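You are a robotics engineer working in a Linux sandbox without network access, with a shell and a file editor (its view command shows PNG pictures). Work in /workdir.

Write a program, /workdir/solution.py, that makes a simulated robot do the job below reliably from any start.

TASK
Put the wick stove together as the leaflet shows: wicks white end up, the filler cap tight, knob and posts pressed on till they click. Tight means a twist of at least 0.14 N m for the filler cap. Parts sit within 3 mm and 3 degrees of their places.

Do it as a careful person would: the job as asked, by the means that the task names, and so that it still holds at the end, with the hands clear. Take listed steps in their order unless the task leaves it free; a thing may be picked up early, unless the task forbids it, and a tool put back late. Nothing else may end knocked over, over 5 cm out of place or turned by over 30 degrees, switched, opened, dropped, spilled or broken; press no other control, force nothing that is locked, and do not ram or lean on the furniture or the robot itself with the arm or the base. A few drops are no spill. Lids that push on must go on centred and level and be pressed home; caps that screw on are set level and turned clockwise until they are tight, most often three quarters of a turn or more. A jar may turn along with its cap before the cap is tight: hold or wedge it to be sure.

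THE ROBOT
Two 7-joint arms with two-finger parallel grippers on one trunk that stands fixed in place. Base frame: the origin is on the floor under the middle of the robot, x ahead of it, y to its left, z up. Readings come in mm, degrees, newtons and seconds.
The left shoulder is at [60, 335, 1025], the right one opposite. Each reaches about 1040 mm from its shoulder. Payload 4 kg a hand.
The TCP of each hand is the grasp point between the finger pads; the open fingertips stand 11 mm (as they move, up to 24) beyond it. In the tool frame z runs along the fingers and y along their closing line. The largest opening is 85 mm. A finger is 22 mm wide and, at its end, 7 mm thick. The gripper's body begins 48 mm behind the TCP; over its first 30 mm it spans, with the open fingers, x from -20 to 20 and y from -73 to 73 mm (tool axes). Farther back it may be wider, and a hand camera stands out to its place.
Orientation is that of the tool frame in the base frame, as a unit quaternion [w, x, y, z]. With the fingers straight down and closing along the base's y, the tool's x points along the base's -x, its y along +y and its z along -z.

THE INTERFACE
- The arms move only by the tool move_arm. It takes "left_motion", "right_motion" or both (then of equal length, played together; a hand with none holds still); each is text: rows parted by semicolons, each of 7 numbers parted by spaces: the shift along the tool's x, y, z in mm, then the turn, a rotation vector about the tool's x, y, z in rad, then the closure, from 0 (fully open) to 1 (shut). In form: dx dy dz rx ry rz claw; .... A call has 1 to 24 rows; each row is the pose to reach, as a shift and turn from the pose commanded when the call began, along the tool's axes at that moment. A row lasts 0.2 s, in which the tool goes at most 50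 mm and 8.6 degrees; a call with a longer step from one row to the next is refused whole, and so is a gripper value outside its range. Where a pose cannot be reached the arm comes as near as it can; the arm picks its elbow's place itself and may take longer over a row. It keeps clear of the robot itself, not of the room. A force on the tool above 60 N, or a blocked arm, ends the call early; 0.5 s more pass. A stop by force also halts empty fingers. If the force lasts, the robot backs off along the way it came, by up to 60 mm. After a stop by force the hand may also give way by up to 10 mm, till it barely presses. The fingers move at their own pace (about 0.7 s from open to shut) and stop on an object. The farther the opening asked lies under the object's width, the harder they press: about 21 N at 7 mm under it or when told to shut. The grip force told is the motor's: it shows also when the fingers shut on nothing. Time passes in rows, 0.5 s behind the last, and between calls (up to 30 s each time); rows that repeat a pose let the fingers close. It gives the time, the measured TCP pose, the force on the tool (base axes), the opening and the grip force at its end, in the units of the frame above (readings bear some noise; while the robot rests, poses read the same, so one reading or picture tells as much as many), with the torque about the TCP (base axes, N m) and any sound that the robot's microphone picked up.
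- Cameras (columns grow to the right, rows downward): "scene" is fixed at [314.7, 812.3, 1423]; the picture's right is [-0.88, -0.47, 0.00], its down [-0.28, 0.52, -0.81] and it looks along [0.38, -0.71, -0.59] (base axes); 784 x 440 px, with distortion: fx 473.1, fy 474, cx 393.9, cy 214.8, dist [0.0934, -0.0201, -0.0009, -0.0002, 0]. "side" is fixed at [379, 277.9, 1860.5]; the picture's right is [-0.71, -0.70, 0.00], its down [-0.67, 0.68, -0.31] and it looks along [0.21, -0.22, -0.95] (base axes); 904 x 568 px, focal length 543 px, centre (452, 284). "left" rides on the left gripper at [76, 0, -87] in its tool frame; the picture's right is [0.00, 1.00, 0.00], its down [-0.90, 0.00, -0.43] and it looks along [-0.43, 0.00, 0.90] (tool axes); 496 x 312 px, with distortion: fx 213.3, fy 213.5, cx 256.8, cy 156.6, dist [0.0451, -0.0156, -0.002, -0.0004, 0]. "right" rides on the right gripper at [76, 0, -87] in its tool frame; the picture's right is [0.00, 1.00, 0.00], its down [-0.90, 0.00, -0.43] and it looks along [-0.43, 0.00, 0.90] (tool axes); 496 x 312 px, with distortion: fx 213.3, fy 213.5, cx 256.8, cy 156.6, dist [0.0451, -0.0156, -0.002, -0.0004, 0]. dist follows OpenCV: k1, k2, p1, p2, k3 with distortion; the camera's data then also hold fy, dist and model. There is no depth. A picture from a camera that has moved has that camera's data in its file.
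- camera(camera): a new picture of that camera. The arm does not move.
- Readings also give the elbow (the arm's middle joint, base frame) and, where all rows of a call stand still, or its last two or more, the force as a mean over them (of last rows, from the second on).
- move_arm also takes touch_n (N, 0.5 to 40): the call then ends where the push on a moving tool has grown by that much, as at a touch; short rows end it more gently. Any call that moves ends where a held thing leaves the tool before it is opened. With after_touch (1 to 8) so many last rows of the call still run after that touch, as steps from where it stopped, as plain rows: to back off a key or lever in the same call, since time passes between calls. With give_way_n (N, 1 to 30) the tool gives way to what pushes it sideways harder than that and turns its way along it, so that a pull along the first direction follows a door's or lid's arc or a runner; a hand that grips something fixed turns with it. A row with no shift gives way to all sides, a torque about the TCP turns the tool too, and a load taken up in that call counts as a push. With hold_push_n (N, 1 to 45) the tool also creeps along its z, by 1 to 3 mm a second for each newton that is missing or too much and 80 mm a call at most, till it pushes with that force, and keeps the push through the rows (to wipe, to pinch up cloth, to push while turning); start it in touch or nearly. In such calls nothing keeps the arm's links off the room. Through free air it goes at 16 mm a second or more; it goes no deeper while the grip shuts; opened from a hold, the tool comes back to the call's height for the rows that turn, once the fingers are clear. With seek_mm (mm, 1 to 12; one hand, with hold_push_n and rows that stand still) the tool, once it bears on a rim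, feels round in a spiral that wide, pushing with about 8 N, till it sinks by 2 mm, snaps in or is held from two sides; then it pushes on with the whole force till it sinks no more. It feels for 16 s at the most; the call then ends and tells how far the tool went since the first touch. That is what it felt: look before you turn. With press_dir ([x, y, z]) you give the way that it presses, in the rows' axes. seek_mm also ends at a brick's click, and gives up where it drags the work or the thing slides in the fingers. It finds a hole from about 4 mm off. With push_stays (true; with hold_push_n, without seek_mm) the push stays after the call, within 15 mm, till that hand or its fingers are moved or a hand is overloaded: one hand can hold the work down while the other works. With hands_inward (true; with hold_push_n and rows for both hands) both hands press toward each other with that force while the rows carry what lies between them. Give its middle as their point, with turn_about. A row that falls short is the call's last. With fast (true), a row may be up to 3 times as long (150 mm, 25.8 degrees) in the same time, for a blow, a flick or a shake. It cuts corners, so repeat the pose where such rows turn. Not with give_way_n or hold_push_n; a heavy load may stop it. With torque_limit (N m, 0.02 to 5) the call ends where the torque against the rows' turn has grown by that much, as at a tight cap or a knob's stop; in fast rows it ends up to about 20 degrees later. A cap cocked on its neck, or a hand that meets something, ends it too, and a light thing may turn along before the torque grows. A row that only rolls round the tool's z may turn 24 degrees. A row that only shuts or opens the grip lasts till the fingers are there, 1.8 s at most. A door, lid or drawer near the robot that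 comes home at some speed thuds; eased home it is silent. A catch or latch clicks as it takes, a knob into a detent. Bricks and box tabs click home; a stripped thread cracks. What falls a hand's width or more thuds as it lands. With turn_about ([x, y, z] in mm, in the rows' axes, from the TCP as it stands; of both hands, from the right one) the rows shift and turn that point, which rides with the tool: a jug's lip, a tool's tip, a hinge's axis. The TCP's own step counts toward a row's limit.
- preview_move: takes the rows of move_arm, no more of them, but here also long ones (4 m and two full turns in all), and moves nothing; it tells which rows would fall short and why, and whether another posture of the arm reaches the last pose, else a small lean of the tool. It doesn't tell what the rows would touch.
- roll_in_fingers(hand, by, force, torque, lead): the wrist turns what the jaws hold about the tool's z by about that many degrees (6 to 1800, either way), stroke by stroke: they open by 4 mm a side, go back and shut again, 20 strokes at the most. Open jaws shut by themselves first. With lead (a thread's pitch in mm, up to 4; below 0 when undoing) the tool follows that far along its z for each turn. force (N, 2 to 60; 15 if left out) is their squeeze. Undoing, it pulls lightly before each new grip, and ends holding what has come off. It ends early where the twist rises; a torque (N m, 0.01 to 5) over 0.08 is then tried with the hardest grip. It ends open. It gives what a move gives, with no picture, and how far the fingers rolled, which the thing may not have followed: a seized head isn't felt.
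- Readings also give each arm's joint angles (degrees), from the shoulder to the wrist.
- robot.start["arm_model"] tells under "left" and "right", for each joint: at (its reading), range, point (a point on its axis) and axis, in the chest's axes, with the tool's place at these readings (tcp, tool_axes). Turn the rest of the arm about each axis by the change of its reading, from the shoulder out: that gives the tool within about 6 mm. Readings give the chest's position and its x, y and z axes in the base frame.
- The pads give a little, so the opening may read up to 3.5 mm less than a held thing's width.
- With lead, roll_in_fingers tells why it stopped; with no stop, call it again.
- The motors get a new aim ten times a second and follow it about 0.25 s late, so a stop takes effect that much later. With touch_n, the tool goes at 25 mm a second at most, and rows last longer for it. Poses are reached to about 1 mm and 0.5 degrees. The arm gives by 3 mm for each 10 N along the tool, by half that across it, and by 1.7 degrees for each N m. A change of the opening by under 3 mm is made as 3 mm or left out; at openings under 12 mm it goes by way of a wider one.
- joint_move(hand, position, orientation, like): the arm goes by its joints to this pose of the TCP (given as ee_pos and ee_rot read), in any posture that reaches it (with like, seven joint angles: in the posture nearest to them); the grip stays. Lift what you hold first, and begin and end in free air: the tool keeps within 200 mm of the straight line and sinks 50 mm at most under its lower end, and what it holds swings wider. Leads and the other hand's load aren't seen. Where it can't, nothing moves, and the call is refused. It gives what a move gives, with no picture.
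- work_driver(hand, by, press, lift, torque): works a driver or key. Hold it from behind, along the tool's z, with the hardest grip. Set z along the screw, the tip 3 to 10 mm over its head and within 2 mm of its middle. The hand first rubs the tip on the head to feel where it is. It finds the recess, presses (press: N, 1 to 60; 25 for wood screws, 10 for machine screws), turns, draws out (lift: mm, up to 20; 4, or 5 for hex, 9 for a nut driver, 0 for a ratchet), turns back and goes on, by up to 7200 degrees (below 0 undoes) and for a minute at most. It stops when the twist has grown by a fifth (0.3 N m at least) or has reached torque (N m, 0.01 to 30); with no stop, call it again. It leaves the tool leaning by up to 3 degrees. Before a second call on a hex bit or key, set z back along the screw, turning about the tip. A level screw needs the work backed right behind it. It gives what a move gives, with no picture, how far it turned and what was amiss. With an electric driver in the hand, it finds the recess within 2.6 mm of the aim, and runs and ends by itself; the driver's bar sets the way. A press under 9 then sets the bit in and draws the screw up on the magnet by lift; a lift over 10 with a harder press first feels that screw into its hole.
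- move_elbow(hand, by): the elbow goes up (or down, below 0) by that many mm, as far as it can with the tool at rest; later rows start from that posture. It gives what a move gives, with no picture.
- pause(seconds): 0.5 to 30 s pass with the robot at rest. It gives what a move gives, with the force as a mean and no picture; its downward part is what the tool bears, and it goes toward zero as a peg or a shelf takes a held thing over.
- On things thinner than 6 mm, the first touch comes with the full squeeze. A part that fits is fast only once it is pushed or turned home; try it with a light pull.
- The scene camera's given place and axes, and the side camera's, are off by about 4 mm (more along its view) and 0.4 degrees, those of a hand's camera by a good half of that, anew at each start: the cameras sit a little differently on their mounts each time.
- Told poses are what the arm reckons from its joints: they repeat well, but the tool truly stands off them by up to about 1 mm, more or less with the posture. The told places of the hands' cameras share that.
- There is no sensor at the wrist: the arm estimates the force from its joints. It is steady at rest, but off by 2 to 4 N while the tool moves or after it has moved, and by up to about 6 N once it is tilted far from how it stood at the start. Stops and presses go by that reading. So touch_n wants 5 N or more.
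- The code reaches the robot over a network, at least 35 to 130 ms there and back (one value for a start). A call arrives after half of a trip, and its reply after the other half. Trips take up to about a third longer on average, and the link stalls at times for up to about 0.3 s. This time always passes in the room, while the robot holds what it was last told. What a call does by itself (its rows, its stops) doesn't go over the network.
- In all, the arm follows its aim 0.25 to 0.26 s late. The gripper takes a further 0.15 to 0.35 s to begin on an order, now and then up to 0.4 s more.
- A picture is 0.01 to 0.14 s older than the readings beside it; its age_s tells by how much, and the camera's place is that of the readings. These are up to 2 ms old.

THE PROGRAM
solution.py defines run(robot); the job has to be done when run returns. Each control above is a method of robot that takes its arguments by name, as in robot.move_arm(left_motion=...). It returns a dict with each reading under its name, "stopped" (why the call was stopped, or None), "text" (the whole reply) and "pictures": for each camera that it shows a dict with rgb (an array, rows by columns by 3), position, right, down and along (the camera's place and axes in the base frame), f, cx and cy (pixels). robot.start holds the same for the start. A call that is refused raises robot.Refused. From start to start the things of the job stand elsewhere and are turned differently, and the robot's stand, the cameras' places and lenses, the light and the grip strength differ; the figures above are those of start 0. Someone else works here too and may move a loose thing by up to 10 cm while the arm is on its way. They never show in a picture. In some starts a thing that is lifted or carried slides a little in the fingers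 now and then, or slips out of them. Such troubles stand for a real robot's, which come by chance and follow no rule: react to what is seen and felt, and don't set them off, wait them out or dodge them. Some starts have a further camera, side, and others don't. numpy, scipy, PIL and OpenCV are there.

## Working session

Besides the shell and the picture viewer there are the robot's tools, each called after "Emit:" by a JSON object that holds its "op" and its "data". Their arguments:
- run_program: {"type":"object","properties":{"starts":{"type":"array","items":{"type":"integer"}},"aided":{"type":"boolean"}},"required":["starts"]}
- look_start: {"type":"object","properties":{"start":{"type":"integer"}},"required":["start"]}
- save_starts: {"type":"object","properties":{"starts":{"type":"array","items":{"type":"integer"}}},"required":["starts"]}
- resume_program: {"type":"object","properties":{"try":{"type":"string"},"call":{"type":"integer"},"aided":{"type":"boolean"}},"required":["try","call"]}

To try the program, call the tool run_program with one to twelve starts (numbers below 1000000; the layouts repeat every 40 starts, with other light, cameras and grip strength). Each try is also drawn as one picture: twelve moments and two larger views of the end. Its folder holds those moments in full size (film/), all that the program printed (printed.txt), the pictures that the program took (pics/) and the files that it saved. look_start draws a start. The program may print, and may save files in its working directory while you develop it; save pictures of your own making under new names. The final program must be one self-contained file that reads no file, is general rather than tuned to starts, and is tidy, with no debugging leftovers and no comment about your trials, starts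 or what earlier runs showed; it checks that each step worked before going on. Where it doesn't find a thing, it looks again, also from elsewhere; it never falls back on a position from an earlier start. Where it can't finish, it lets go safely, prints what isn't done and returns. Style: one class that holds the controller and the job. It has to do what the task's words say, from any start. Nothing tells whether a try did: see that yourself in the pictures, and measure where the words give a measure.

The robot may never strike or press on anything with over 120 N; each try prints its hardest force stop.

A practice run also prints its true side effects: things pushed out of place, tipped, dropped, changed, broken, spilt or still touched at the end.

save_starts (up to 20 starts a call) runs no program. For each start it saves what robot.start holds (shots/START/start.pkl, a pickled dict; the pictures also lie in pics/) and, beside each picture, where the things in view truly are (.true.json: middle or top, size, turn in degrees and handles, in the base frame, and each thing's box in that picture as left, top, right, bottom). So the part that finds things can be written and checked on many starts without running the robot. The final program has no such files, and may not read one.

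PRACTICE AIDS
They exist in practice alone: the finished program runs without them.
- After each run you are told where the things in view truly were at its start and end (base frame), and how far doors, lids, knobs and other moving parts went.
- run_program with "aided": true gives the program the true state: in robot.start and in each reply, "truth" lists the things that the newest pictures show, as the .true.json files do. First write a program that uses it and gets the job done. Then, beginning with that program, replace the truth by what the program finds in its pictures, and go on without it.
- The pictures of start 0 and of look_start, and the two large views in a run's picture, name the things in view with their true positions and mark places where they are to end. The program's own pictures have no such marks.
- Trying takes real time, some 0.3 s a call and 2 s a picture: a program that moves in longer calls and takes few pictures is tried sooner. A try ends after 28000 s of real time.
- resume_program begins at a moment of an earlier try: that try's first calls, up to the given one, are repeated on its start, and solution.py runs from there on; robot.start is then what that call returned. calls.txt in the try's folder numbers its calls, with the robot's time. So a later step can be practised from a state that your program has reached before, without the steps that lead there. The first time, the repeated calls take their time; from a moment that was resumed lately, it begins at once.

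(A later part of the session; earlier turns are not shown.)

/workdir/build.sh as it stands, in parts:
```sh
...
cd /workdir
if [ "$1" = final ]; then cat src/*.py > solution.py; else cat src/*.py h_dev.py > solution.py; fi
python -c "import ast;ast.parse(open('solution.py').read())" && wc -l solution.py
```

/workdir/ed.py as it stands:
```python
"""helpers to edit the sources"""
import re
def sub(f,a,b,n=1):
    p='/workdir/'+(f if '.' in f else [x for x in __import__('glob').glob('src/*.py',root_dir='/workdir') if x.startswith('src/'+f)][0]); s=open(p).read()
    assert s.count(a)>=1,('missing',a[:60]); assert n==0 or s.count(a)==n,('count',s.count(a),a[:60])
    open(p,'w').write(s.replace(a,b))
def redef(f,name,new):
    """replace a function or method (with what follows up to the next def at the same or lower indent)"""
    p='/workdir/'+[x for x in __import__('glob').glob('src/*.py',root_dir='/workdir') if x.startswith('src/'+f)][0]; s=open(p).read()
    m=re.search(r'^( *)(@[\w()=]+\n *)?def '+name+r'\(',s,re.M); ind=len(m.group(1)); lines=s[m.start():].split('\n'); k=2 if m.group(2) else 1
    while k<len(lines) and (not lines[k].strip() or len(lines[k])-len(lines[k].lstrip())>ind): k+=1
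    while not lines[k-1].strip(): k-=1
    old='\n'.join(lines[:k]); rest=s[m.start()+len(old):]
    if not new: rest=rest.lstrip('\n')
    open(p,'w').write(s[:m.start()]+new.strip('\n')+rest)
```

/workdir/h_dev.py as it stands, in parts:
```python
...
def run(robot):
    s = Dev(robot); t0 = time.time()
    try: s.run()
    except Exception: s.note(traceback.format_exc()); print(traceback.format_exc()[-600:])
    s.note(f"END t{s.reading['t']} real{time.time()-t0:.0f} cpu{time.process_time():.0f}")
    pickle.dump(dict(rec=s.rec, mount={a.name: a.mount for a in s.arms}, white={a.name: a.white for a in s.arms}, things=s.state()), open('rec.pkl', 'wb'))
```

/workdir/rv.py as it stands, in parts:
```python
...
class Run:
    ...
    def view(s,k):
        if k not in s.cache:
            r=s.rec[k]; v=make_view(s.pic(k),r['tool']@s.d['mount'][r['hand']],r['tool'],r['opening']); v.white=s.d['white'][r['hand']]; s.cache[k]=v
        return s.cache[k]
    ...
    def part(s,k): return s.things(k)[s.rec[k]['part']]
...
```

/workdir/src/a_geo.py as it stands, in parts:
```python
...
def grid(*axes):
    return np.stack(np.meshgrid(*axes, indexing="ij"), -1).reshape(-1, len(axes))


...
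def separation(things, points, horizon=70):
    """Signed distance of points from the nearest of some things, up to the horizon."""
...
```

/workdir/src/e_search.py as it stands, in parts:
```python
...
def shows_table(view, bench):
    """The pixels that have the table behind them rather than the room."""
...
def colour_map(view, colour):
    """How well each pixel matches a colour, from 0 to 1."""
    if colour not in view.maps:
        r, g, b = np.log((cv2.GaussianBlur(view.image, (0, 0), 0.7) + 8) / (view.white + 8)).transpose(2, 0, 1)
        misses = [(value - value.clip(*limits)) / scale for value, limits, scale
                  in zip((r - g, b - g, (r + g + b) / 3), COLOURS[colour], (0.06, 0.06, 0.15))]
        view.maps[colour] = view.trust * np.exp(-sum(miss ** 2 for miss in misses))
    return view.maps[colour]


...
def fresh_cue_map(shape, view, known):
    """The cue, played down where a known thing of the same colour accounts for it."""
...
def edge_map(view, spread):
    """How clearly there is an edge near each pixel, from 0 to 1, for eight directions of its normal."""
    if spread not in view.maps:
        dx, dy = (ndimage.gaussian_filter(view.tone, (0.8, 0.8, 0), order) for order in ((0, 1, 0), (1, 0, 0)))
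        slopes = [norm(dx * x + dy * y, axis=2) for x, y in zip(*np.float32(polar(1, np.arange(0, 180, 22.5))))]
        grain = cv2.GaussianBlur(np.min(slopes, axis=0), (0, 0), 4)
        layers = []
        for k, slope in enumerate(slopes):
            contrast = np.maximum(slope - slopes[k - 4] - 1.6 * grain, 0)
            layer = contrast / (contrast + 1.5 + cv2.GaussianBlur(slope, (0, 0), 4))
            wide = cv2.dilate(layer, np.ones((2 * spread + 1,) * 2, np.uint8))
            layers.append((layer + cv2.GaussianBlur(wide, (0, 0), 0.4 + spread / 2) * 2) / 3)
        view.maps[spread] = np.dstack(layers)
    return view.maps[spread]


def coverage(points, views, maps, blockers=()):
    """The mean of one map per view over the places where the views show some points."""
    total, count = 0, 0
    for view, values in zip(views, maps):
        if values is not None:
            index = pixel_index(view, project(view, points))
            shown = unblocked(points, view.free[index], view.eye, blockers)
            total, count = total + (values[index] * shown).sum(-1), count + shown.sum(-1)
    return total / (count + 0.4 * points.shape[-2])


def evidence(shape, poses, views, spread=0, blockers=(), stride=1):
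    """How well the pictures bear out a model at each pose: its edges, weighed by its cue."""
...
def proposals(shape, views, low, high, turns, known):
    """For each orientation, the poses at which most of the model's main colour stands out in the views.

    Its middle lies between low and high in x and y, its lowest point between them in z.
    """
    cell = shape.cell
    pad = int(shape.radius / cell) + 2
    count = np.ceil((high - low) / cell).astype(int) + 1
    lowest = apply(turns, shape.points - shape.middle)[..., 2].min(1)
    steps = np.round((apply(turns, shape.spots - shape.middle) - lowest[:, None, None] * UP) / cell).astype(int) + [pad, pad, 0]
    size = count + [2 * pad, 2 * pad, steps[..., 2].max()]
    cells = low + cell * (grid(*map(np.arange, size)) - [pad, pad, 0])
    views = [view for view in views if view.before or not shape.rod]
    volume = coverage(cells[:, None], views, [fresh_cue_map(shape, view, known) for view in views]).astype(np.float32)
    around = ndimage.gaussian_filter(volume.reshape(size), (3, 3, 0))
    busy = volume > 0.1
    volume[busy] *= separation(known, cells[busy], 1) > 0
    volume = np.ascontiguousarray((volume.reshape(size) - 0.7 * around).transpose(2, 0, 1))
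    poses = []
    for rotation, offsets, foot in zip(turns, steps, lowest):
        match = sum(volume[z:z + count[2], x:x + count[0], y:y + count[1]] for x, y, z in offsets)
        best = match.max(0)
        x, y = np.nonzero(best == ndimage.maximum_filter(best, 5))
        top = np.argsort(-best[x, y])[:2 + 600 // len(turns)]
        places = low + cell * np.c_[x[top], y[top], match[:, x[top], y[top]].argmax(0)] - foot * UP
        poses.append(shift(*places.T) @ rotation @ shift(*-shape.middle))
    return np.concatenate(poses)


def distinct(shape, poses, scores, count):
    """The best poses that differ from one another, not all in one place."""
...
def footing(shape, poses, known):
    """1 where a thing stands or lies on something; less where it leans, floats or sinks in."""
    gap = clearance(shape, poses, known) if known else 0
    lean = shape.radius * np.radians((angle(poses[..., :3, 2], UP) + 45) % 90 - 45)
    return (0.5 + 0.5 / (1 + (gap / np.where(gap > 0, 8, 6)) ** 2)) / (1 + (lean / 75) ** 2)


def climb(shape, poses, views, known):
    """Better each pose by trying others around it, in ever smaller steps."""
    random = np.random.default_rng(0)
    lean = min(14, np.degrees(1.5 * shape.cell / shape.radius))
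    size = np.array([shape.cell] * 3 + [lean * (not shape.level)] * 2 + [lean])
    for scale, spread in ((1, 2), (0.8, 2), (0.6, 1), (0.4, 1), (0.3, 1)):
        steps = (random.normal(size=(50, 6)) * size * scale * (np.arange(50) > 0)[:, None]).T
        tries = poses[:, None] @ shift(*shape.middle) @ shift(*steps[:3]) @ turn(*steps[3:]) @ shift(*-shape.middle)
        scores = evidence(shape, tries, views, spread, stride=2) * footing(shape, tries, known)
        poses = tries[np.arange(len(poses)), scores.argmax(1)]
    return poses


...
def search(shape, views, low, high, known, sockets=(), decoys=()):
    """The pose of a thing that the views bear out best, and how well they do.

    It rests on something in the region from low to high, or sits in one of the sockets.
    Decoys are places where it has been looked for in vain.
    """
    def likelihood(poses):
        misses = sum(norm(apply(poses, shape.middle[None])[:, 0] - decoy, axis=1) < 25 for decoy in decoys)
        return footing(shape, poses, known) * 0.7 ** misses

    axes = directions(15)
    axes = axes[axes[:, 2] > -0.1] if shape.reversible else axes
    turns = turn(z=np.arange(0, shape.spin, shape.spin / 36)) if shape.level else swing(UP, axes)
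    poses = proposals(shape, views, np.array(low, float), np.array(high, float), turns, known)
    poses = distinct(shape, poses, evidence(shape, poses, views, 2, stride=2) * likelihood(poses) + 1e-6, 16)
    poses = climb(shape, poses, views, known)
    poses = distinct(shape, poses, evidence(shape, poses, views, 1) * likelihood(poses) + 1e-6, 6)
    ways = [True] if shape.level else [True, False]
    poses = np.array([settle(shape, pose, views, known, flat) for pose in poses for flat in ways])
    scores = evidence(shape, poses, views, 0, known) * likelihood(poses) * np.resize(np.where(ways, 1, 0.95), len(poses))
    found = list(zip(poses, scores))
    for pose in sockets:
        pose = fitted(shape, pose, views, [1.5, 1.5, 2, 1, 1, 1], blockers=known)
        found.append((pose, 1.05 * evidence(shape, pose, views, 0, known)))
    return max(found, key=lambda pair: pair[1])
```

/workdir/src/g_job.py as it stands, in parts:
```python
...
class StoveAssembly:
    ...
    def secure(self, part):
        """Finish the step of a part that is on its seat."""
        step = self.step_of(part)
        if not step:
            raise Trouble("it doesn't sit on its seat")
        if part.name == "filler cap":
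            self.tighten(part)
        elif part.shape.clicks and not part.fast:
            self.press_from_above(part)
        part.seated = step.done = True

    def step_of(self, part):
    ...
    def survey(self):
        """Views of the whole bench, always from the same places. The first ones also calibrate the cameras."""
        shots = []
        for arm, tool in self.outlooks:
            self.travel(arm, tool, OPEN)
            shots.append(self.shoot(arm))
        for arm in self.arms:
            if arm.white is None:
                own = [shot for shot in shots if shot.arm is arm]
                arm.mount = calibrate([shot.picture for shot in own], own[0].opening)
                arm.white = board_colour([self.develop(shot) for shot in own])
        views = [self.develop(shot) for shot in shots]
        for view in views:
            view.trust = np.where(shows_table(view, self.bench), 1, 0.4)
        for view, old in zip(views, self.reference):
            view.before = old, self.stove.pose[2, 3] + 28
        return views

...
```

Emit:
{"op": "run_program", "data": {"starts": [9,27,5,2,3,4,6,7,11,12,15,38], "aided": true}}

```text
start 9: the program ran to its end; ended at 1360 s after 551 calls; force stops 0; side effects: none; picture: runs/020_start9/film.png
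truly, at the start (base frame, mm): stove wick middle [484.0, 420.0, 774.0], turned -90.0 degrees; stove wick middle [484.0, 384.0, 774.0], turned -90.0 degrees; stove wick middle [484.0, 348.0, 774.0], turned -90.0 degrees; stove wick middle [484.0, 312.0, 774.0], turned -90.0 degrees; stove wick middle [524.0, 420.0, 774.0], turned -90.0 degrees; stove wick middle [524.0, 384.0, 774.0], turned -90.0 degrees; stove wick middle [524.0, 348.0, 774.0], turned -90.0 degrees; stove wick middle [524.0, 312.0, 774.0], turned -90.0 degrees; inner chimney middle [572.0, -91.0, 784.0], turned -139.0 degrees; outer chimney middle [829.0, -59.0, 783.0], turned -97.0 degrees; heat shield middle [719.0, -215.0, 794.0], turned -90.0 degrees; flame spreader middle [477.0, -197.0, 755.0], turned 59.0 degrees; pan support middle [666.0, 469.0, 752.0], turned 93.0 degrees; filler cap middle [427.0, 594.0, 738.0], turned 130.0 degrees; wick knob middle [426.0, -83.0, 745.0], turned -62.0 degrees; support post middle [604.0, -180.0, 824.0], turned -90.0 degrees
truly, at the end (base frame, mm): stove wick middle [700.0, 116.0, 836.0], turned -170.0 degrees; stove wick middle [650.0, 95.0, 836.0], turned -164.0 degrees; stove wick middle [630.0, 145.0, 836.0], turned -174.0 degrees; stove wick middle [679.0, 165.0, 836.0], turned -1.0 degrees; stove wick middle [679.0, 95.0, 836.0], turned 159.0 degrees; stove wick middle [630.0, 116.0, 836.0], turned 175.0 degrees; stove wick middle [650.0, 165.0, 836.0], turned 180.0 degrees; stove wick middle [699.0, 145.0, 836.0], turned -133.0 degrees; inner chimney middle [665.0, 130.0, 891.0], turned -117.0 degrees; outer chimney middle [664.0, 130.0, 894.0], turned -67.0 degrees; heat shield middle [665.0, 129.0, 901.0], turned -103.0 degrees; flame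 spreader middle [666.0, 130.0, 940.0], turned 134.0 degrees; pan support middle [666.0, 130.0, 969.0], turned 30.0 degrees; filler cap middle [616.0, 213.0, 834.0], turned 123.0 degrees; wick knob middle [616.0, 47.0, 839.0], turned -129.0 degrees; support post middle [709.0, 208.0, 887.0], turned 0.0 degrees
The stove is put together.

start 27: the program ran to its end; ended at 1313 s after 537 calls; force stops 0; side effects: none; picture: runs/020_start27/film.png
truly, at the start (base frame, mm): stove wick middle [534.0, 270.0, 774.0], turned -90.0 degrees; stove wick middle [534.0, 234.0, 774.0], turned -90.0 degrees; stove wick middle [534.0, 198.0, 774.0], turned -90.0 degrees; stove wick middle [534.0, 162.0, 774.0], turned -90.0 degrees; stove wick middle [574.0, 270.0, 774.0], turned -90.0 degrees; stove wick middle [574.0, 234.0, 774.0], turned -90.0 degrees; stove wick middle [574.0, 198.0, 774.0], turned -90.0 degrees; stove wick middle [574.0, 162.0, 774.0], turned -90.0 degrees; inner chimney middle [570.0, -518.0, 758.0], turned -1.0 degrees; outer chimney middle [784.0, -220.0, 787.0], turned -90.0 degrees; heat shield middle [752.0, -402.0, 794.0], turned -3.0 degrees; flame spreader middle [526.0, -233.0, 755.0], turned 167.0 degrees; pan support middle [744.0, 290.0, 752.0], turned 78.0 degrees; filler cap middle [502.0, 378.0, 750.0], turned 42.0 degrees; wick knob middle [543.0, 120.0, 750.0], turned 124.0 degrees; support post middle [654.0, -330.0, 824.0], turned -90.0 degrees
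truly, at the end (base frame, mm): stove wick middle [750.0, -34.0, 836.0], turned -61.0 degrees; stove wick middle [700.0, -55.0, 836.0], turned -52.0 degrees; stove wick middle [679.0, -5.0, 836.0], turned -122.0 degrees; stove wick middle [679.0, -35.0, 836.0], turned -35.0 degrees; inner chimney middle [714.0, -20.0, 891.0], turned 119.0 degrees; outer chimney middle [714.0, -20.0, 894.0], turned -92.0 degrees; heat shield middle [713.0, -20.0, 901.0], turned -1.0 degrees; flame spreader middle [715.0, -20.0, 940.0], turned 115.0 degrees; pan support middle [714.0, -21.0, 969.0], turned 30.0 degrees; filler cap middle [666.0, 63.0, 834.0], turned 44.0 degrees; wick knob middle [666.0, -103.0, 839.0], turned 68.0 degrees; support post middle [759.0, 58.0, 887.0], turned 0.0 degrees; support post middle [624.0, -20.0, 887.0], turned -45.0 degrees; support post middle [759.0, -98.0, 887.0], turned -105.0 degrees; dish brush middle [100.0, -698.0, 930.0], turned 180.0 degrees
post: it can't be seen on its seat.
The stove is put together.

start 5: the program ran to its end; ended at 1481 s after 595 calls; force stops 0; side effects: none; picture: runs/020_start5/film.png
truly, at the start (base frame, mm): stove wick middle [434.0, 420.0, 774.0], turned -90.0 degrees; stove wick middle [434.0, 384.0, 774.0], turned -90.0 degrees; stove wick middle [434.0, 348.0, 774.0], turned -90.0 degrees; stove wick middle [434.0, 312.0, 774.0], turned -90.0 degrees; stove wick middle [474.0, 420.0, 774.0], turned -90.0 degrees; stove wick middle [474.0, 384.0, 774.0], turned -90.0 degrees; stove wick middle [474.0, 348.0, 774.0], turned -90.0 degrees; stove wick middle [474.0, 312.0, 774.0], turned -90.0 degrees; inner chimney middle [516.0, -48.0, 784.0], turned -6.0 degrees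; outer chimney middle [708.0, -76.0, 787.0], turned -17.0 degrees; heat shield middle [669.0, -215.0, 794.0], turned -90.0 degrees; flame spreader middle [424.0, -178.0, 755.0], turned -95.0 degrees; pan support middle [646.0, 488.0, 752.0], turned 143.0 degrees; filler cap middle [445.0, 467.0, 750.0], turned -84.0 degrees; wick knob middle [427.0, -310.0, 743.0], turned -176.0 degrees; support post middle [554.0, -180.0, 824.0], turned -90.0 degrees
truly, at the end (base frame, mm): stove wick middle [600.0, 95.0, 836.0], turned -164.0 degrees; stove wick middle [629.0, 95.0, 836.0], turned -48.0 degrees; stove wick middle [650.0, 145.0, 836.0], turned -171.0 degrees; inner chimney middle [615.0, 130.0, 891.0], turned -18.0 degrees; outer chimney middle [615.0, 130.0, 894.0], turned -31.0 degrees; heat shield middle [615.0, 129.0, 901.0], turned -120.0 degrees; flame spreader middle [616.0, 130.0, 940.0], turned -100.0 degrees; pan support middle [615.0, 131.0, 969.0], turned 30.0 degrees; filler cap middle [566.0, 213.0, 834.0], turned 131.0 degrees; wick knob middle [566.0, 47.0, 839.0], turned 29.0 degrees; support post middle [659.0, 208.0, 887.0], turned -135.0 degrees; support post middle [524.0, 130.0, 887.0], turned -31.0 degrees; support post middle [660.0, 52.0, 887.0], turned -15.0 degrees; dish brush middle [0.0, -548.0, 930.0], turned 180.0 degrees
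filler cap: it slipped out of the fingers.
post: it can't be seen on its seat.
pan support: it isn't where it seemed to be.
The stove is put together.

start 2: the program did not end by itself; ended at 1003 s after 389 calls; force stops 0; side effects: none; picture: runs/020_start2/film.png
truly, at the start (base frame, mm): stove wick middle [384.0, 420.0, 774.0], turned -90.0 degrees; stove wick middle [384.0, 384.0, 774.0], turned -90.0 degrees; stove wick middle [384.0, 348.0, 774.0], turned -90.0 degrees; stove wick middle [384.0, 312.0, 774.0], turned -90.0 degrees; stove wick middle [424.0, 420.0, 774.0], turned -90.0 degrees; stove wick middle [424.0, 384.0, 774.0], turned -90.0 degrees; stove wick middle [424.0, 348.0, 774.0], turned -90.0 degrees; stove wick middle [424.0, 312.0, 774.0], turned -90.0 degrees; inner chimney middle [434.0, -331.0, 778.0], turned 12.0 degrees; outer chimney middle [659.0, -65.0, 787.0], turned -175.0 degrees; heat shield middle [619.0, -215.0, 794.0], turned -90.0 degrees; flame spreader middle [504.0, -69.0, 755.0], turned 54.0 degrees; pan support middle [643.0, 434.0, 752.0], turned -175.0 degrees; filler cap middle [460.0, 574.0, 744.0], turned 8.0 degrees; wick knob middle [417.0, 194.0, 750.0], turned 5.0 degrees; support post middle [504.0, -180.0, 824.0], turned -90.0 degrees
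truly, at the end (base frame, mm): stove wick middle [599.0, 116.0, 836.0], turned 166.0 degrees; stove wick middle [550.0, 95.0, 836.0], turned -165.0 degrees; stove wick middle [529.0, 144.0, 836.0], turned -116.0 degrees; stove wick middle [579.0, 165.0, 836.0], turned -54.0 degrees; stove wick middle [579.0, 95.0, 836.0], turned -91.0 degrees; stove wick middle [529.0, 115.0, 836.0], turned 150.0 degrees; stove wick middle [550.0, 166.0, 836.0], turned -15.0 degrees; stove wick middle [599.0, 145.0, 836.0], turned -20.0 degrees; inner chimney middle [359.0, -338.0, 772.0], turned 44.0 degrees; outer chimney middle [659.0, -65.0, 787.0], turned -175.0 degrees; heat shield middle [619.0, -215.0, 794.0], turned -90.0 degrees; flame spreader middle [504.0, -69.0, 755.0], turned 54.0 degrees; pan support middle [643.0, 434.0, 752.0], turned -175.0 degrees; filler cap middle [516.0, 213.0, 834.0], turned -160.0 degrees; wick knob middle [516.0, 47.0, 839.0], turned -89.0 degrees; support post middle [504.0, -180.0, 824.0], turned -90.0 degrees
wick: it can't be seen on its seat.
inner chimney: it isn't where it seemed to be.
inner chimney: it isn't where it seemed to be.

start 3: the program did not end by itself; ended at 63 s after 26 calls; force stops 0; side effects: none; picture: runs/020_start3/film.png
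truly, at the start (base frame, mm): stove wick middle [484.0, 270.0, 774.0], turned -90.0 degrees; stove wick middle [484.0, 234.0, 774.0], turned -90.0 degrees; stove wick middle [484.0, 198.0, 774.0], turned -90.0 degrees; stove wick middle [484.0, 162.0, 774.0], turned -90.0 degrees; stove wick middle [524.0, 270.0, 774.0], turned -90.0 degrees; stove wick middle [524.0, 234.0, 774.0], turned -90.0 degrees; stove wick middle [524.0, 198.0, 774.0], turned -90.0 degrees; stove wick middle [524.0, 162.0, 774.0], turned -90.0 degrees; inner chimney middle [568.0, -479.0, 778.0], turned -125.0 degrees; outer chimney middle [778.0, -278.0, 787.0], turned -9.0 degrees; heat shield middle [702.0, -435.0, 794.0], turned 79.0 degrees; flame spreader middle [487.0, -68.0, 755.0], turned -153.0 degrees; pan support middle [707.0, 331.0, 752.0], turned 134.0 degrees; filler cap middle [524.0, 363.0, 750.0], turned -51.0 degrees; wick knob middle [501.0, 23.0, 750.0], turned 11.0 degrees; support post middle [604.0, -330.0, 824.0], turned -90.0 degrees
truly, at the end (base frame, mm): stove wick middle [484.0, 270.0, 774.0], turned -90.0 degrees; stove wick middle [484.0, 234.0, 774.0], turned -90.0 degrees; stove wick middle [484.0, 198.0, 774.0], turned -90.0 degrees; stove wick middle [484.0, 162.0, 774.0], turned -90.0 degrees; stove wick middle [524.0, 270.0, 774.0], turned -90.0 degrees; stove wick middle [524.0, 234.0, 774.0], turned -90.0 degrees; stove wick middle [524.0, 198.0, 774.0], turned -90.0 degrees; stove wick middle [524.0, 162.0, 774.0], turned -90.0 degrees; inner chimney middle [568.0, -479.0, 778.0], turned -125.0 degrees; outer chimney middle [778.0, -278.0, 787.0], turned -9.0 degrees; heat shield middle [702.0, -435.0, 794.0], turned 79.0 degrees; flame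 spreader middle [487.0, -68.0, 755.0], turned -153.0 degrees; pan support middle [707.0, 331.0, 752.0], turned 134.0 degrees; filler cap middle [524.0, 363.0, 750.0], turned -51.0 degrees; wick knob middle [501.0, 23.0, 750.0], turned 11.0 degrees; support post middle [604.0, -330.0, 824.0], turned -90.0 degrees

start 4: the program ran to its end; ended at 1426 s after 563 calls; force stops 0; side effects: none; picture: runs/020_start4/film.png
truly, at the start (base frame, mm): stove wick middle [434.0, 320.0, 774.0], turned -90.0 degrees; stove wick middle [434.0, 284.0, 774.0], turned -90.0 degrees; stove wick middle [434.0, 248.0, 774.0], turned -90.0 degrees; stove wick middle [434.0, 212.0, 774.0], turned -90.0 degrees; stove wick middle [474.0, 320.0, 774.0], turned -90.0 degrees; stove wick middle [474.0, 284.0, 774.0], turned -90.0 degrees; stove wick middle [474.0, 248.0, 774.0], turned -90.0 degrees; stove wick middle [474.0, 212.0, 774.0], turned -90.0 degrees; inner chimney middle [567.0, -195.0, 784.0], turned -95.0 degrees; outer chimney middle [782.0, -176.0, 782.0], turned -1.0 degrees; heat shield middle [669.0, -315.0, 794.0], turned -90.0 degrees; flame spreader middle [403.0, -38.0, 755.0], turned -174.0 degrees; pan support middle [643.0, 332.0, 752.0], turned 19.0 degrees; filler cap middle [417.0, 396.0, 750.0], turned 77.0 degrees; wick knob middle [432.0, 24.0, 750.0], turned 110.0 degrees; support post middle [554.0, -280.0, 824.0], turned -90.0 degrees
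truly, at the end (base frame, mm): stove wick middle [649.0, 15.0, 836.0], turned -87.0 degrees; stove wick middle [600.0, -5.0, 836.0], turned 133.0 degrees; stove wick middle [579.0, 45.0, 836.0], turned -57.0 degrees; stove wick middle [629.0, 65.0, 836.0], turned -118.0 degrees; stove wick middle [628.0, -5.0, 836.0], turned -97.0 degrees; stove wick middle [579.0, 15.0, 836.0], turned -139.0 degrees; stove wick middle [600.0, 65.0, 836.0], turned -164.0 degrees; stove wick middle [650.0, 45.0, 836.0], turned -150.0 degrees; inner chimney middle [615.0, 30.0, 891.0], turned -125.0 degrees; outer chimney middle [614.0, 30.0, 894.0], turned 79.0 degrees; heat shield middle [615.0, 30.0, 901.0], turned -102.0 degrees; flame spreader middle [616.0, 30.0, 940.0], turned 139.0 degrees; pan support middle [615.0, 31.0, 969.0], turned 30.0 degrees; filler cap middle [566.0, 113.0, 834.0], turned -23.0 degrees; wick knob middle [566.0, -53.0, 839.0], turned -1.0 degrees; support post middle [659.0, 108.0, 887.0], turned 15.0 degrees
filler cap: it is no longer in its place.
The stove is put together.

start 6: the program ran to its end; ended at 1354 s after 536 calls; force stops 0; side effects: none; picture: runs/020_start6/film.png
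truly, at the start (base frame, mm): stove wick middle [484.0, 370.0, 774.0], turned -90.0 degrees; stove wick middle [484.0, 334.0, 774.0], turned -90.0 degrees; stove wick middle [484.0, 298.0, 774.0], turned -90.0 degrees; stove wick middle [484.0, 262.0, 774.0], turned -90.0 degrees; stove wick middle [524.0, 370.0, 774.0], turned -90.0 degrees; stove wick middle [524.0, 334.0, 774.0], turned -90.0 degrees; stove wick middle [524.0, 298.0, 774.0], turned -90.0 degrees; stove wick middle [524.0, 262.0, 774.0], turned -90.0 degrees; inner chimney middle [544.0, -113.0, 784.0], turned 0.0 degrees; outer chimney middle [819.0, -110.0, 784.0], turned 11.0 degrees; heat shield middle [701.0, -325.0, 794.0], turned -83.0 degrees; flame spreader middle [468.0, -283.0, 755.0], turned -155.0 degrees; pan support middle [693.0, 431.0, 752.0], turned -109.0 degrees; filler cap middle [439.0, 518.0, 744.0], turned -107.0 degrees; wick knob middle [628.0, -69.0, 750.0], turned -19.0 degrees; support post middle [604.0, -230.0, 824.0], turned -90.0 degrees
truly, at the end (base frame, mm): stove wick middle [699.0, 65.0, 836.0], turned -67.0 degrees; stove wick middle [650.0, 44.0, 836.0], turned 133.0 degrees; stove wick middle [629.0, 95.0, 836.0], turned -179.0 degrees; stove wick middle [679.0, 115.0, 836.0], turned -90.0 degrees; stove wick middle [679.0, 45.0, 836.0], turned -60.0 degrees; stove wick middle [629.0, 65.0, 836.0], turned -160.0 degrees; stove wick middle [649.0, 115.0, 836.0], turned -105.0 degrees; stove wick middle [699.0, 95.0, 836.0], turned -31.0 degrees; inner chimney middle [665.0, 80.0, 891.0], turned 79.0 degrees; outer chimney middle [664.0, 81.0, 894.0], turned 31.0 degrees; heat shield middle [663.0, 79.0, 901.0], turned -126.0 degrees; flame spreader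 middle [665.0, 80.0, 940.0], turned -90.0 degrees; pan support middle [664.0, 80.0, 969.0], turned 150.0 degrees; filler cap middle [616.0, 163.0, 834.0], turned 61.0 degrees; wick knob middle [616.0, -3.0, 839.0], turned -27.0 degrees; support post middle [709.0, 158.0, 887.0], turned -14.0 degrees
The stove is put together.

start 7: the program did not end by itself; ended at 1337 s after 529 calls; force stops 0; side effects: none; picture: runs/020_start7/film.png
truly, at the start (base frame, mm): stove wick middle [534.0, 420.0, 774.0], turned -90.0 degrees; stove wick middle [534.0, 384.0, 774.0], turned -90.0 degrees; stove wick middle [534.0, 348.0, 774.0], turned -90.0 degrees; stove wick middle [534.0, 312.0, 774.0], turned -90.0 degrees; stove wick middle [574.0, 420.0, 774.0], turned -90.0 degrees; stove wick middle [574.0, 384.0, 774.0], turned -90.0 degrees; stove wick middle [574.0, 348.0, 774.0], turned -90.0 degrees; stove wick middle [574.0, 312.0, 774.0], turned -90.0 degrees; inner chimney middle [623.0, -91.0, 784.0], turned -18.0 degrees; outer chimney middle [784.0, -70.0, 787.0], turned -90.0 degrees; heat shield middle [752.0, -222.0, 794.0], turned 100.0 degrees; flame spreader middle [496.0, 62.0, 755.0], turned -116.0 degrees; pan support middle [765.0, 400.0, 752.0], turned 165.0 degrees; filler cap middle [583.0, 574.0, 744.0], turned 179.0 degrees; wick knob middle [614.0, -310.0, 745.0], turned -99.0 degrees; support post middle [654.0, -180.0, 824.0], turned -90.0 degrees
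truly, at the end (base frame, mm): stove wick middle [750.0, 115.0, 836.0], turned -165.0 degrees; stove wick middle [700.0, 95.0, 836.0], turned -44.0 degrees; stove wick middle [679.0, 144.0, 836.0], turned -9.0 degrees; stove wick middle [729.0, 165.0, 836.0], turned 167.0 degrees; stove wick middle [729.0, 95.0, 836.0], turned 169.0 degrees; stove wick middle [679.0, 115.0, 836.0], turned -66.0 degrees; stove wick middle [700.0, 165.0, 836.0], turned -58.0 degrees; stove wick middle [750.0, 144.0, 836.0], turned -156.0 degrees; inner chimney middle [714.0, 130.0, 891.0], turned -1.0 degrees; outer chimney middle [714.0, 129.0, 894.0], turned -47.0 degrees; heat shield middle [714.0, 130.0, 901.0], turned -173.0 degrees; flame spreader middle [715.0, 130.0, 940.0], turned -37.0 degrees; pan support middle [765.0, 400.0, 752.0], turned 165.0 degrees; filler cap middle [666.0, 213.0, 834.0], turned 2.0 degrees; wick knob middle [666.0, 46.0, 839.0], turned -12.0 degrees; support post middle [759.0, 208.0, 887.0], turned -14.0 degrees

start 11: the program ran to its end; ended at 2187 s after 777 calls; force stops 0; side effects: none; picture: runs/020_start11/film.png
truly, at the start (base frame, mm): stove wick middle [534.0, 270.0, 774.0], turned -90.0 degrees; stove wick middle [534.0, 234.0, 774.0], turned -90.0 degrees; stove wick middle [534.0, 198.0, 774.0], turned -90.0 degrees; stove wick middle [534.0, 162.0, 774.0], turned -90.0 degrees; stove wick middle [574.0, 270.0, 774.0], turned -90.0 degrees; stove wick middle [574.0, 234.0, 774.0], turned -90.0 degrees; stove wick middle [574.0, 198.0, 774.0], turned -90.0 degrees; stove wick middle [574.0, 162.0, 774.0], turned -90.0 degrees; inner chimney middle [512.0, -189.0, 784.0], turned -135.0 degrees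; outer chimney middle [784.0, -220.0, 787.0], turned -90.0 degrees; heat shield middle [769.0, -365.0, 794.0], turned -90.0 degrees; flame spreader middle [546.0, -470.0, 749.0], turned -59.0 degrees; pan support middle [790.0, 291.0, 752.0], turned 89.0 degrees; filler cap middle [528.0, 432.0, 738.0], turned -125.0 degrees; wick knob middle [497.0, -376.0, 750.0], turned 63.0 degrees; support post middle [654.0, -330.0, 824.0], turned -90.0 degrees
truly, at the end (base frame, mm): stove wick middle [749.0, -35.0, 836.0], turned -150.0 degrees; stove wick middle [699.0, -55.0, 836.0], turned -105.0 degrees; stove wick middle [679.0, -5.0, 836.0], turned -120.0 degrees; stove wick middle [728.0, 15.0, 836.0], turned -31.0 degrees; stove wick middle [728.0, -55.0, 836.0], turned -180.0 degrees; stove wick middle [679.0, -34.0, 836.0], turned -32.0 degrees; stove wick middle [699.0, 15.0, 836.0], turned -121.0 degrees; stove wick middle [749.0, -6.0, 836.0], turned -170.0 degrees; inner chimney middle [714.0, -20.0, 891.0], turned -62.0 degrees; outer chimney middle [714.0, -20.0, 894.0], turned -55.0 degrees; heat shield middle [713.0, -20.0, 901.0], turned -2.0 degrees; flame spreader middle [714.0, -19.0, 940.0], turned 61.0 degrees; pan support middle [790.0, 291.0, 752.0], turned 89.0 degrees; filler cap middle [666.0, 63.0, 834.0], turned 91.0 degrees; wick knob middle [666.0, -103.0, 839.0], turned 176.0 degrees; support post middle [759.0, 58.0, 887.0], turned -16.0 degrees
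post: it slipped out of the fingers.
post: it slipped out of the fingers.
post: it isn't where it seemed to be.
post: it isn't where it seemed to be.
post: it is no longer in its place.
post: it is no longer in its place.
post: it is no longer in its place.
post: it is no longer in its place.
post: it is no longer in its place.
post: it is no longer in its place.
Stopped: the post could not be fitted.
Not done: post, pan support.

start 12: the program ran to its end; ended at 1438 s after 578 calls; force stops 0; side effects: none; picture: runs/020_start12/film.png
truly, at the start (base frame, mm): stove wick middle [534.0, 420.0, 774.0], turned -90.0 degrees; stove wick middle [534.0, 384.0, 774.0], turned -90.0 degrees; stove wick middle [534.0, 348.0, 774.0], turned -90.0 degrees; stove wick middle [534.0, 312.0, 774.0], turned -90.0 degrees; stove wick middle [574.0, 420.0, 774.0], turned -90.0 degrees; stove wick middle [574.0, 384.0, 774.0], turned -90.0 degrees; stove wick middle [574.0, 348.0, 774.0], turned -90.0 degrees; stove wick middle [574.0, 312.0, 774.0], turned -90.0 degrees; inner chimney middle [498.0, 80.0, 784.0], turned -161.0 degrees; outer chimney middle [845.0, -90.0, 787.0], turned 116.0 degrees; heat shield middle [752.0, -329.0, 791.0], turned 84.0 degrees; flame spreader middle [582.0, -247.0, 755.0], turned 87.0 degrees; pan support middle [758.0, 477.0, 752.0], turned 108.0 degrees; filler cap middle [514.0, 555.0, 750.0], turned -147.0 degrees; wick knob middle [517.0, 201.0, 750.0], turned -176.0 degrees; support post middle [654.0, -180.0, 824.0], turned -90.0 degrees
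truly, at the end (base frame, mm): stove wick middle [749.0, 116.0, 836.0], turned -161.0 degrees; stove wick middle [699.0, 95.0, 836.0], turned -42.0 degrees; stove wick middle [679.0, 145.0, 836.0], turned -15.0 degrees; stove wick middle [729.0, 165.0, 836.0], turned -180.0 degrees; stove wick middle [729.0, 95.0, 836.0], turned 177.0 degrees; stove wick middle [679.0, 115.0, 836.0], turned -54.0 degrees; stove wick middle [700.0, 165.0, 836.0], turned -59.0 degrees; stove wick middle [749.0, 144.0, 836.0], turned -165.0 degrees; inner chimney middle [715.0, 130.0, 891.0], turned 150.0 degrees; outer chimney middle [715.0, 130.0, 894.0], turned 133.0 degrees; heat shield middle [714.0, 130.0, 901.0], turned -168.0 degrees; flame spreader middle [714.0, 130.0, 940.0], turned 133.0 degrees; pan support middle [714.0, 131.0, 969.0], turned 30.0 degrees; filler cap middle [666.0, 213.0, 834.0], turned 143.0 degrees; wick knob middle [666.0, 47.0, 839.0], turned 64.0 degrees; support post middle [759.0, 208.0, 887.0], turned -15.0 degrees
wick: it slipped out of the fingers.
flame spreader: it is no longer in its place.
pan support: there is no way to take it.
The stove is put together.

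start 15: the program ran to its end; ended at 1309 s after 539 calls; force stops 0; side effects: none; picture: runs/020_start15/film.png
truly, at the start (base frame, mm): stove wick middle [484.0, 370.0, 774.0], turned -90.0 degrees; stove wick middle [484.0, 334.0, 774.0], turned -90.0 degrees; stove wick middle [484.0, 298.0, 774.0], turned -90.0 degrees; stove wick middle [484.0, 262.0, 774.0], turned -90.0 degrees; stove wick middle [524.0, 370.0, 774.0], turned -90.0 degrees; stove wick middle [524.0, 334.0, 774.0], turned -90.0 degrees; stove wick middle [524.0, 298.0, 774.0], turned -90.0 degrees; stove wick middle [524.0, 262.0, 774.0], turned -90.0 degrees; inner chimney middle [484.0, -40.0, 784.0], turned 23.0 degrees; outer chimney middle [734.0, -120.0, 787.0], turned -90.0 degrees; heat shield middle [482.0, -348.0, 791.0], turned 131.0 degrees; flame spreader middle [635.0, -149.0, 755.0], turned -169.0 degrees; pan support middle [741.0, 414.0, 752.0], turned -175.0 degrees; filler cap middle [538.0, 434.0, 750.0], turned 149.0 degrees; wick knob middle [567.0, -195.0, 750.0], turned -7.0 degrees; support post middle [604.0, -230.0, 824.0], turned -90.0 degrees
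truly, at the end (base frame, mm): stove wick middle [699.0, 66.0, 836.0], turned -65.0 degrees; stove wick middle [650.0, 45.0, 836.0], turned 1.0 degrees; stove wick middle [630.0, 94.0, 836.0], turned -106.0 degrees; stove wick middle [679.0, 115.0, 836.0], turned -88.0 degrees; stove wick middle [679.0, 45.0, 836.0], turned -59.0 degrees; stove wick middle [630.0, 66.0, 836.0], turned -135.0 degrees; stove wick middle [650.0, 115.0, 836.0], turned -178.0 degrees; stove wick middle [700.0, 95.0, 836.0], turned -1.0 degrees; inner chimney middle [665.0, 81.0, 891.0], turned -16.0 degrees; outer chimney middle [664.0, 81.0, 894.0], turned -46.0 degrees; heat shield middle [663.0, 80.0, 901.0], turned -125.0 degrees; flame spreader middle [665.0, 81.0, 940.0], turned -132.0 degrees; pan support middle [666.0, 80.0, 969.0], turned 150.0 degrees; filler cap middle [617.0, 163.0, 834.0], turned 51.0 degrees; wick knob middle [617.0, -3.0, 839.0], turned 110.0 degrees; support post middle [710.0, 158.0, 887.0], turned 0.0 degrees
The stove is put together.

start 38: the program ran to its end; ended at 2603 s after 1177 calls; force stops 0; side effects: none; picture: runs/020_start38/film.png
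truly, at the start (base frame, mm): stove wick middle [434.0, 420.0, 774.0], turned -90.0 degrees; stove wick middle [434.0, 384.0, 774.0], turned -90.0 degrees; stove wick middle [434.0, 348.0, 774.0], turned -90.0 degrees; stove wick middle [434.0, 312.0, 774.0], turned -90.0 degrees; stove wick middle [474.0, 420.0, 774.0], turned -90.0 degrees; stove wick middle [474.0, 384.0, 774.0], turned -90.0 degrees; stove wick middle [474.0, 348.0, 774.0], turned -90.0 degrees; stove wick middle [474.0, 312.0, 774.0], turned -90.0 degrees; inner chimney middle [533.0, -126.0, 784.0], turned -74.0 degrees; outer chimney middle [686.0, -54.0, 787.0], turned -94.0 degrees; heat shield middle [669.0, -215.0, 794.0], turned -90.0 degrees; flame spreader middle [424.0, -257.0, 755.0], turned -155.0 degrees; pan support middle [682.0, 391.0, 752.0], turned -172.0 degrees; filler cap middle [370.0, 590.0, 738.0], turned -104.0 degrees; wick knob middle [521.0, -45.0, 750.0], turned 169.0 degrees; support post middle [554.0, -180.0, 824.0], turned -90.0 degrees
truly, at the end (base frame, mm): stove wick middle [650.0, 115.0, 836.0], turned -28.0 degrees; stove wick middle [601.0, 95.0, 836.0], turned -167.0 degrees; stove wick middle [580.0, 144.0, 836.0], turned -69.0 degrees; stove wick middle [630.0, 165.0, 836.0], turned -89.0 degrees; stove wick middle [629.0, 95.0, 836.0], turned 174.0 degrees; stove wick middle [580.0, 116.0, 836.0], turned 179.0 degrees; stove wick middle [600.0, 165.0, 836.0], turned 179.0 degrees; stove wick middle [650.0, 144.0, 836.0], turned -127.0 degrees; inner chimney middle [615.0, 130.0, 891.0], turned -62.0 degrees; outer chimney middle [614.0, 131.0, 894.0], turned -83.0 degrees; heat shield middle [615.0, 130.0, 901.0], turned -134.0 degrees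; flame spreader middle [616.0, 130.0, 940.0], turned -141.0 degrees; pan support middle [615.0, 131.0, 969.0], turned -90.0 degrees; filler cap middle [567.0, 213.0, 834.0], turned 44.0 degrees; support post middle [660.0, 208.0, 887.0], turned 15.0 degrees; support post middle [525.0, 130.0, 887.0], turned -30.0 degrees
filler cap: it doesn't go onto its seat.
filler cap: it doesn't go onto its seat.
filler cap: it doesn't go onto its seat.
filler cap: it doesn't go onto its seat.
filler cap: it doesn't go onto its seat.
filler cap: it doesn't go onto its seat.
filler cap: it doesn't go onto its seat.
outer chimney: it is no longer in its place.
The stove is put together.
```

```bash
cd /workdir; free -m; for s in 2 3 7; do echo == $s; ls runs/020_start$s; tail -4 runs/020_start$s/log.txt | cut -c1-200; tail -2 runs/020_start$s/moves.txt | cut -c1-200; tail -3 runs/020_start$s/printed.txt; done; grep -h END runs/020_*/log.txt; dmesg 2>/dev/null | tail -5; cat /sys/fs/cgroup/memory.max /sys/fs/cgroup/memory.events /sys/fs/cgroup/memory.peak 2>/dev/null
```

```text
               total        used        free      shared  buff/cache   available
Mem:            3984         328        3565          13         315        3656
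Swap:              0           0           0
== 2
calls.txt
film
film.png
log.txt
moves.txt
pics
printed.txt
solution.py
333/70 TROUBLE bring>locate it isn't where it seemed to be {'ev': 0.31, 's': 0.06}
360/80 TROUBLE bring>locate it isn't where it seemed to be {'ev': 0.31, 's': 0.09}
388/90  locate inner chimney [-251.9 -385.2   42.6] T67 {'ev': 0.31, 's': 0.15} err[-46.8  83.4  14. ] T67/0 cpu31
388/90  plan inner chimney left c2.1 w58/74 pitch30 at[ 3.1  0.  75.4] drop0
#  locate inner chimney [-251.9 -385.2   42.6] T67 {'ev': 0.31, 's': 0.15} err[-46.8  83.4  14. ] T67/0 cpu31
#  plan inner chimney left c2.1 w58/74 pitch30 at[ 3.1  0.  75.4] drop0
wick: it can't be seen on its seat.
inner chimney: it isn't where it seemed to be.
inner chimney: it isn't where it seemed to be.
== 3
calls.txt
film
film.png
log.txt
moves.txt
pics
printed.txt
solution.py
24 t58.9 joint r n1  p[379.9, -480.4, 1080.3] F[1.7, -0.7, 0.3] w85.2 f0.0 J[-17, 6, 10, 94, -1, 80, 26] 
25 t62.7 move_ l n16  p[625.6, 32.6, 992.3] F[-0.8, -1.1, -1.2] w85.2 f0.1 J[19, 34, -7, 74, -6, 52, -34] 
== 7
calls.txt
film
film.png
log.txt
moves.txt
pics
printed.txt
solution.py
518/111    ! ['heard: snap']
518/111  press True F[-3.1, -1.3, 14.4]
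522/112  confirm ev0.22 misfit0.13 err[  -1.  -156.    -1.8] T0/0
529/114  locate pan support [ 51.8 269.9   9.2] T0 {'ev': 0.22, 's': 0.52} err[-0.2 -0.3 -1.5] T0/0
528 t1336.9 move_ l n14  p[726.3, 435.8, 892.5] F[-0.9, -0.2, 0.6] w85.0 f0.0 J[-17, 50, 0, 60, -20, 61, -20] 
#  locate pan support [ 51.8 269.9   9.2] T0 {'ev': 0.22, 's': 0.52} err[-0.2 -0.3 -1.5] T0/0
777/214 END t2187.4 real2867 cpu791
578/134 END t1438.4 real2027 cpu184
539/118 END t1308.8 real1902 cpu151
537/120 END t1312.5 real1869 cpu149
1177/197 END t2603.2 real2796 cpu264
563/129 END t1425.6 real1955 cpu173
595/141 END t1481.4 real2072 cpu214
536/118 END t1353.5 real1918 cpu151
551/121 END t1360.1 real1902 cpu158
```

```bash
cd /workdir; python - <<'E'
from ed import *
sub('e_','view.maps[spread] = np.dstack(layers)','view.maps[spread] = np.dstack(layers).astype(np.float16)')
sub('e_','view.maps[colour] = view.trust * np.exp(-sum(miss ** 2 for miss in misses))','view.maps[colour] = (view.trust * np.exp(-sum(miss ** 2 for miss in misses))).astype(np.float16)')
sub('e_','''    cells = low + cell * (grid(*map(np.arange, size)) - [pad, pad, 0])
    views = [view for view in views if view.before or not shape.rod]
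    volume = coverage(cells[:, None], views, [fresh_cue_map(shape, view, known) for view in views]).astype(np.float32)
    around = ndimage.gaussian_filter(volume.reshape(size), (3, 3, 0))
    busy = volume > 0.1
    volume[busy] *= separation(known, cells[busy], 1) > 0
    volume = np.ascontiguousarray((volume.reshape(size) - 0.7 * around).transpose(2, 0, 1))
''','''    views = [view for view in views if view.before or not shape.rod]
    maps, volume = [fresh_cue_map(shape, view, known) for view in views], np.zeros(np.roll(size, 1), np.float32)
    for z, layer in enumerate(volume):
        cells = low + cell * (grid(np.arange(size[0]), np.arange(size[1]), [z]) - [pad, pad, 0]).reshape(*size[:2], 3)
        layer[:] = coverage(cells[:, :, None], views, maps)
        around, busy = ndimage.gaussian_filter(layer, 3), layer > 0.1
        layer[busy] *= separation(known, cells[busy], 1) > 0
        layer -= 0.7 * around
''')
sub('e_','''            total, count = total + (values[index] * shown).sum(-1), count + shown.sum(-1)''','''            total, count = total + (values[index] * shown).sum(-1, float), count + shown.sum(-1)''')
sub('e_','''    poses = distinct(shape, poses, evidence(shape, poses, views, 2, stride=2) * likelihood(poses) + 1e-6, 16)
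''','''    scores = [evidence(shape, some, views, 2, stride=2) * likelihood(some) for some in np.array_split(poses, 8)]
    poses = distinct(shape, poses, np.concatenate(scores) + 1e-6, 16)
''')
sub('e_','''        scores = evidence(shape, tries, views, spread, stride=2) * footing(shape, tries, known)
        poses = tries[np.arange(len(poses)), scores.argmax(1)]
''','''        scores = [evidence(shape, some, views, spread, stride=2) * footing(shape, some, known)
                  for some in np.split(tries, range(4, len(tries), 4))]
        poses = tries[np.arange(len(poses)), np.concatenate(scores).argmax(1)]
''')
sub('g_','view.trust = np.where(shows_table(view, self.bench), 1, 0.4)','view.trust = np.where(shows_table(view, self.bench), 1, 0.4).astype(np.float16)')
sub('g_','''        part.seated = step.done = True
''','''        part.seated, part.views, step.done = True, [], True
''')
sub('h_dev.py','cpu{time.process_time():.0f}")','cpu{time.process_time():.0f} mem{__import__(\'resource\').getrusage(0).ru_maxrss>>10}")')
E
python z7.py; sed -n '/locate filler/,$p' runs/020_start38/log.txt | head -40 | cut -c1-180
```

```text
base 83
views 137
stove kept 59 peak 79 rss 215 17s
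post rack kept 2 peak 15 rss 216 9s
pan support kept 2 peak 14 rss 216 14s
heat shield kept 0 peak 10 rss 216 4s
knob kept 2 peak 12 rss 216 3s
post kept 9 peak 30 rss 236 9s
post kept 0 peak 21 rss 238 11s
plan heat shield kept 0 peak 67 rss 229 0s
plan pan support kept 0 peak 100 rss 277 1s
plan outer chimney kept 0 peak 65 rss 230 0s
plan inner chimney kept 0 peak 66 rss 233 0s
plan flame spreader kept 0 peak 30 rss 254 0s
plan filler cap kept 0 peak 26 rss 254 0s
plan knob kept 0 peak 27 rss 255 0s
look kept 0 peak 1 rss 255 1s
360
61/18  locate filler cap [-245.3  459.    -4. ] T180 {'ev': 0.38, 's': 0.37} err[-0.9  0.3 -0.3] T180/180
61/18  plan filler cap none
68/19   pick ev0.34 moved[-0.2 -0.3 -0.5] w29.6 f29.6 err[-1.2  0.  -0.8] T179/180
75/19  lay_aside done
83/21  locate filler cap [-142.  -148.7   14. ] T93 {'ev': 0.34, 's': 0.4} err[ 0.6  0.5 -1.4] T93/90
83/21  plan filler cap left c2.9 w30/46 pitch60 at[  0.  -18.3  13.2] drop0
90/22  pick ev0.24 moved[-0.2 -0.1  0.1] w29.6 f29.7 err[ 0.4  0.4 -1.3] T92/90
95/23    sight hold[0.1 0.  0.5]r[-0.1 -3.2  0.1] err[-1.3 -0.1 -1.9] T3/177
98/24   register [-1.2 -0.4 -0.5]r[-0.  0. -0.] err[-0.5 -0.1 -1.1] T0/179
100/24    tap True z95.1 F[3.7, 2.7, 0.0]
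103/24    tap True z95.1 F[5.0, 0.6, -0.2]
106/24    tap True z94.9 F[3.7, 0.4, 0.0]
109/24    tap True z95.1 F[3.4, 0.8, 1.5]
112/24    tap True z95.0 F[3.5, 1.1, 1.4]
115/24    tap True z95.1 F[2.7, 0.0, 0.9]
118/24    tap True z94.9 F[3.8, 1.3, -0.1]
122/25    sight hold[-0.1  0.   0.1]r[-0.  -0.4  0. ] err[-0.6  0.2 -1.4] T0/179
125/26   register [-1.6 -0.5 -0.6]r[-0.  0. -0.] err[-0.5 -0.2 -2. ] T0/179
127/26    tap True z95.1 F[3.5, 0.7, 0.3]
130/26    tap True z95.2 F[3.9, 1.8, 0.8]
133/26    tap True z95.0 F[3.6, 0.1, -0.6]
136/26    tap True z95.3 F[3.5, 0.4, 1.5]
139/26    tap True z95.2 F[2.3, 1.4, 0.8]
142/26    tap True z95.1 F[2.0, 2.0, 0.2]
145/26    tap True z95.1 F[1.8, 1.4, 0.9]
148/26 TROUBLE bring>insert it doesn't go onto its seat {'ev': 0.24, 's': 0.4}
164/28  locate filler cap [-142.  -148.6   13.5] T92 {'ev': 0.24, 's': 0.4} err[ 0.4  0.6 -1.7] T92/90
164/28  plan filler cap left c3.2 w30/46 pitch60 at[  4.7 -17.7  13.2] drop0
171/29  pick ev0.24 moved[-0.3 -0.2  0.2] w30.1 f29.3 err[ 0.1  0.4 -1.5] T92/90
176/30    sight hold[0.6 0.  0.6]r[-0.1 -2.6  0.1] err[-1.5  0.1 -1.2] T2/178
179/31   register [-1.6 -0.6 -0.5]r[-0.  0. -0.] err[-1.4 -0.3 -1.1] T0/179
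181/31    tap True z95.1 F[4.5, 0.5, -0.4]
184/31    tap True z94.9 F[3.2, 0.6, -1.0]
187/31    tap True z95.1 F[3.6, -0.1, -0.6]
190/31    tap True z94.8 F[3.5, 0.1, -1.0]
193/31    tap True z94.9 F[2.3, -0.3, -1.1]
196/31    tap True z95.0 F[1.9, -0.4, -0.6]
199/31    tap True z95.0 F[3.5, -0.5, -0.4]
203/32    sight hold[-0.2  0.  -0. ]r[-0.1 -0.5  0.2] err[-0.7  0.5 -1.4] T1/179
206/33   register [-1.7 -0.5 -0.6]r[-0.  0. -0.] err[-1.5 -0.3 -1.9] T0/179
```

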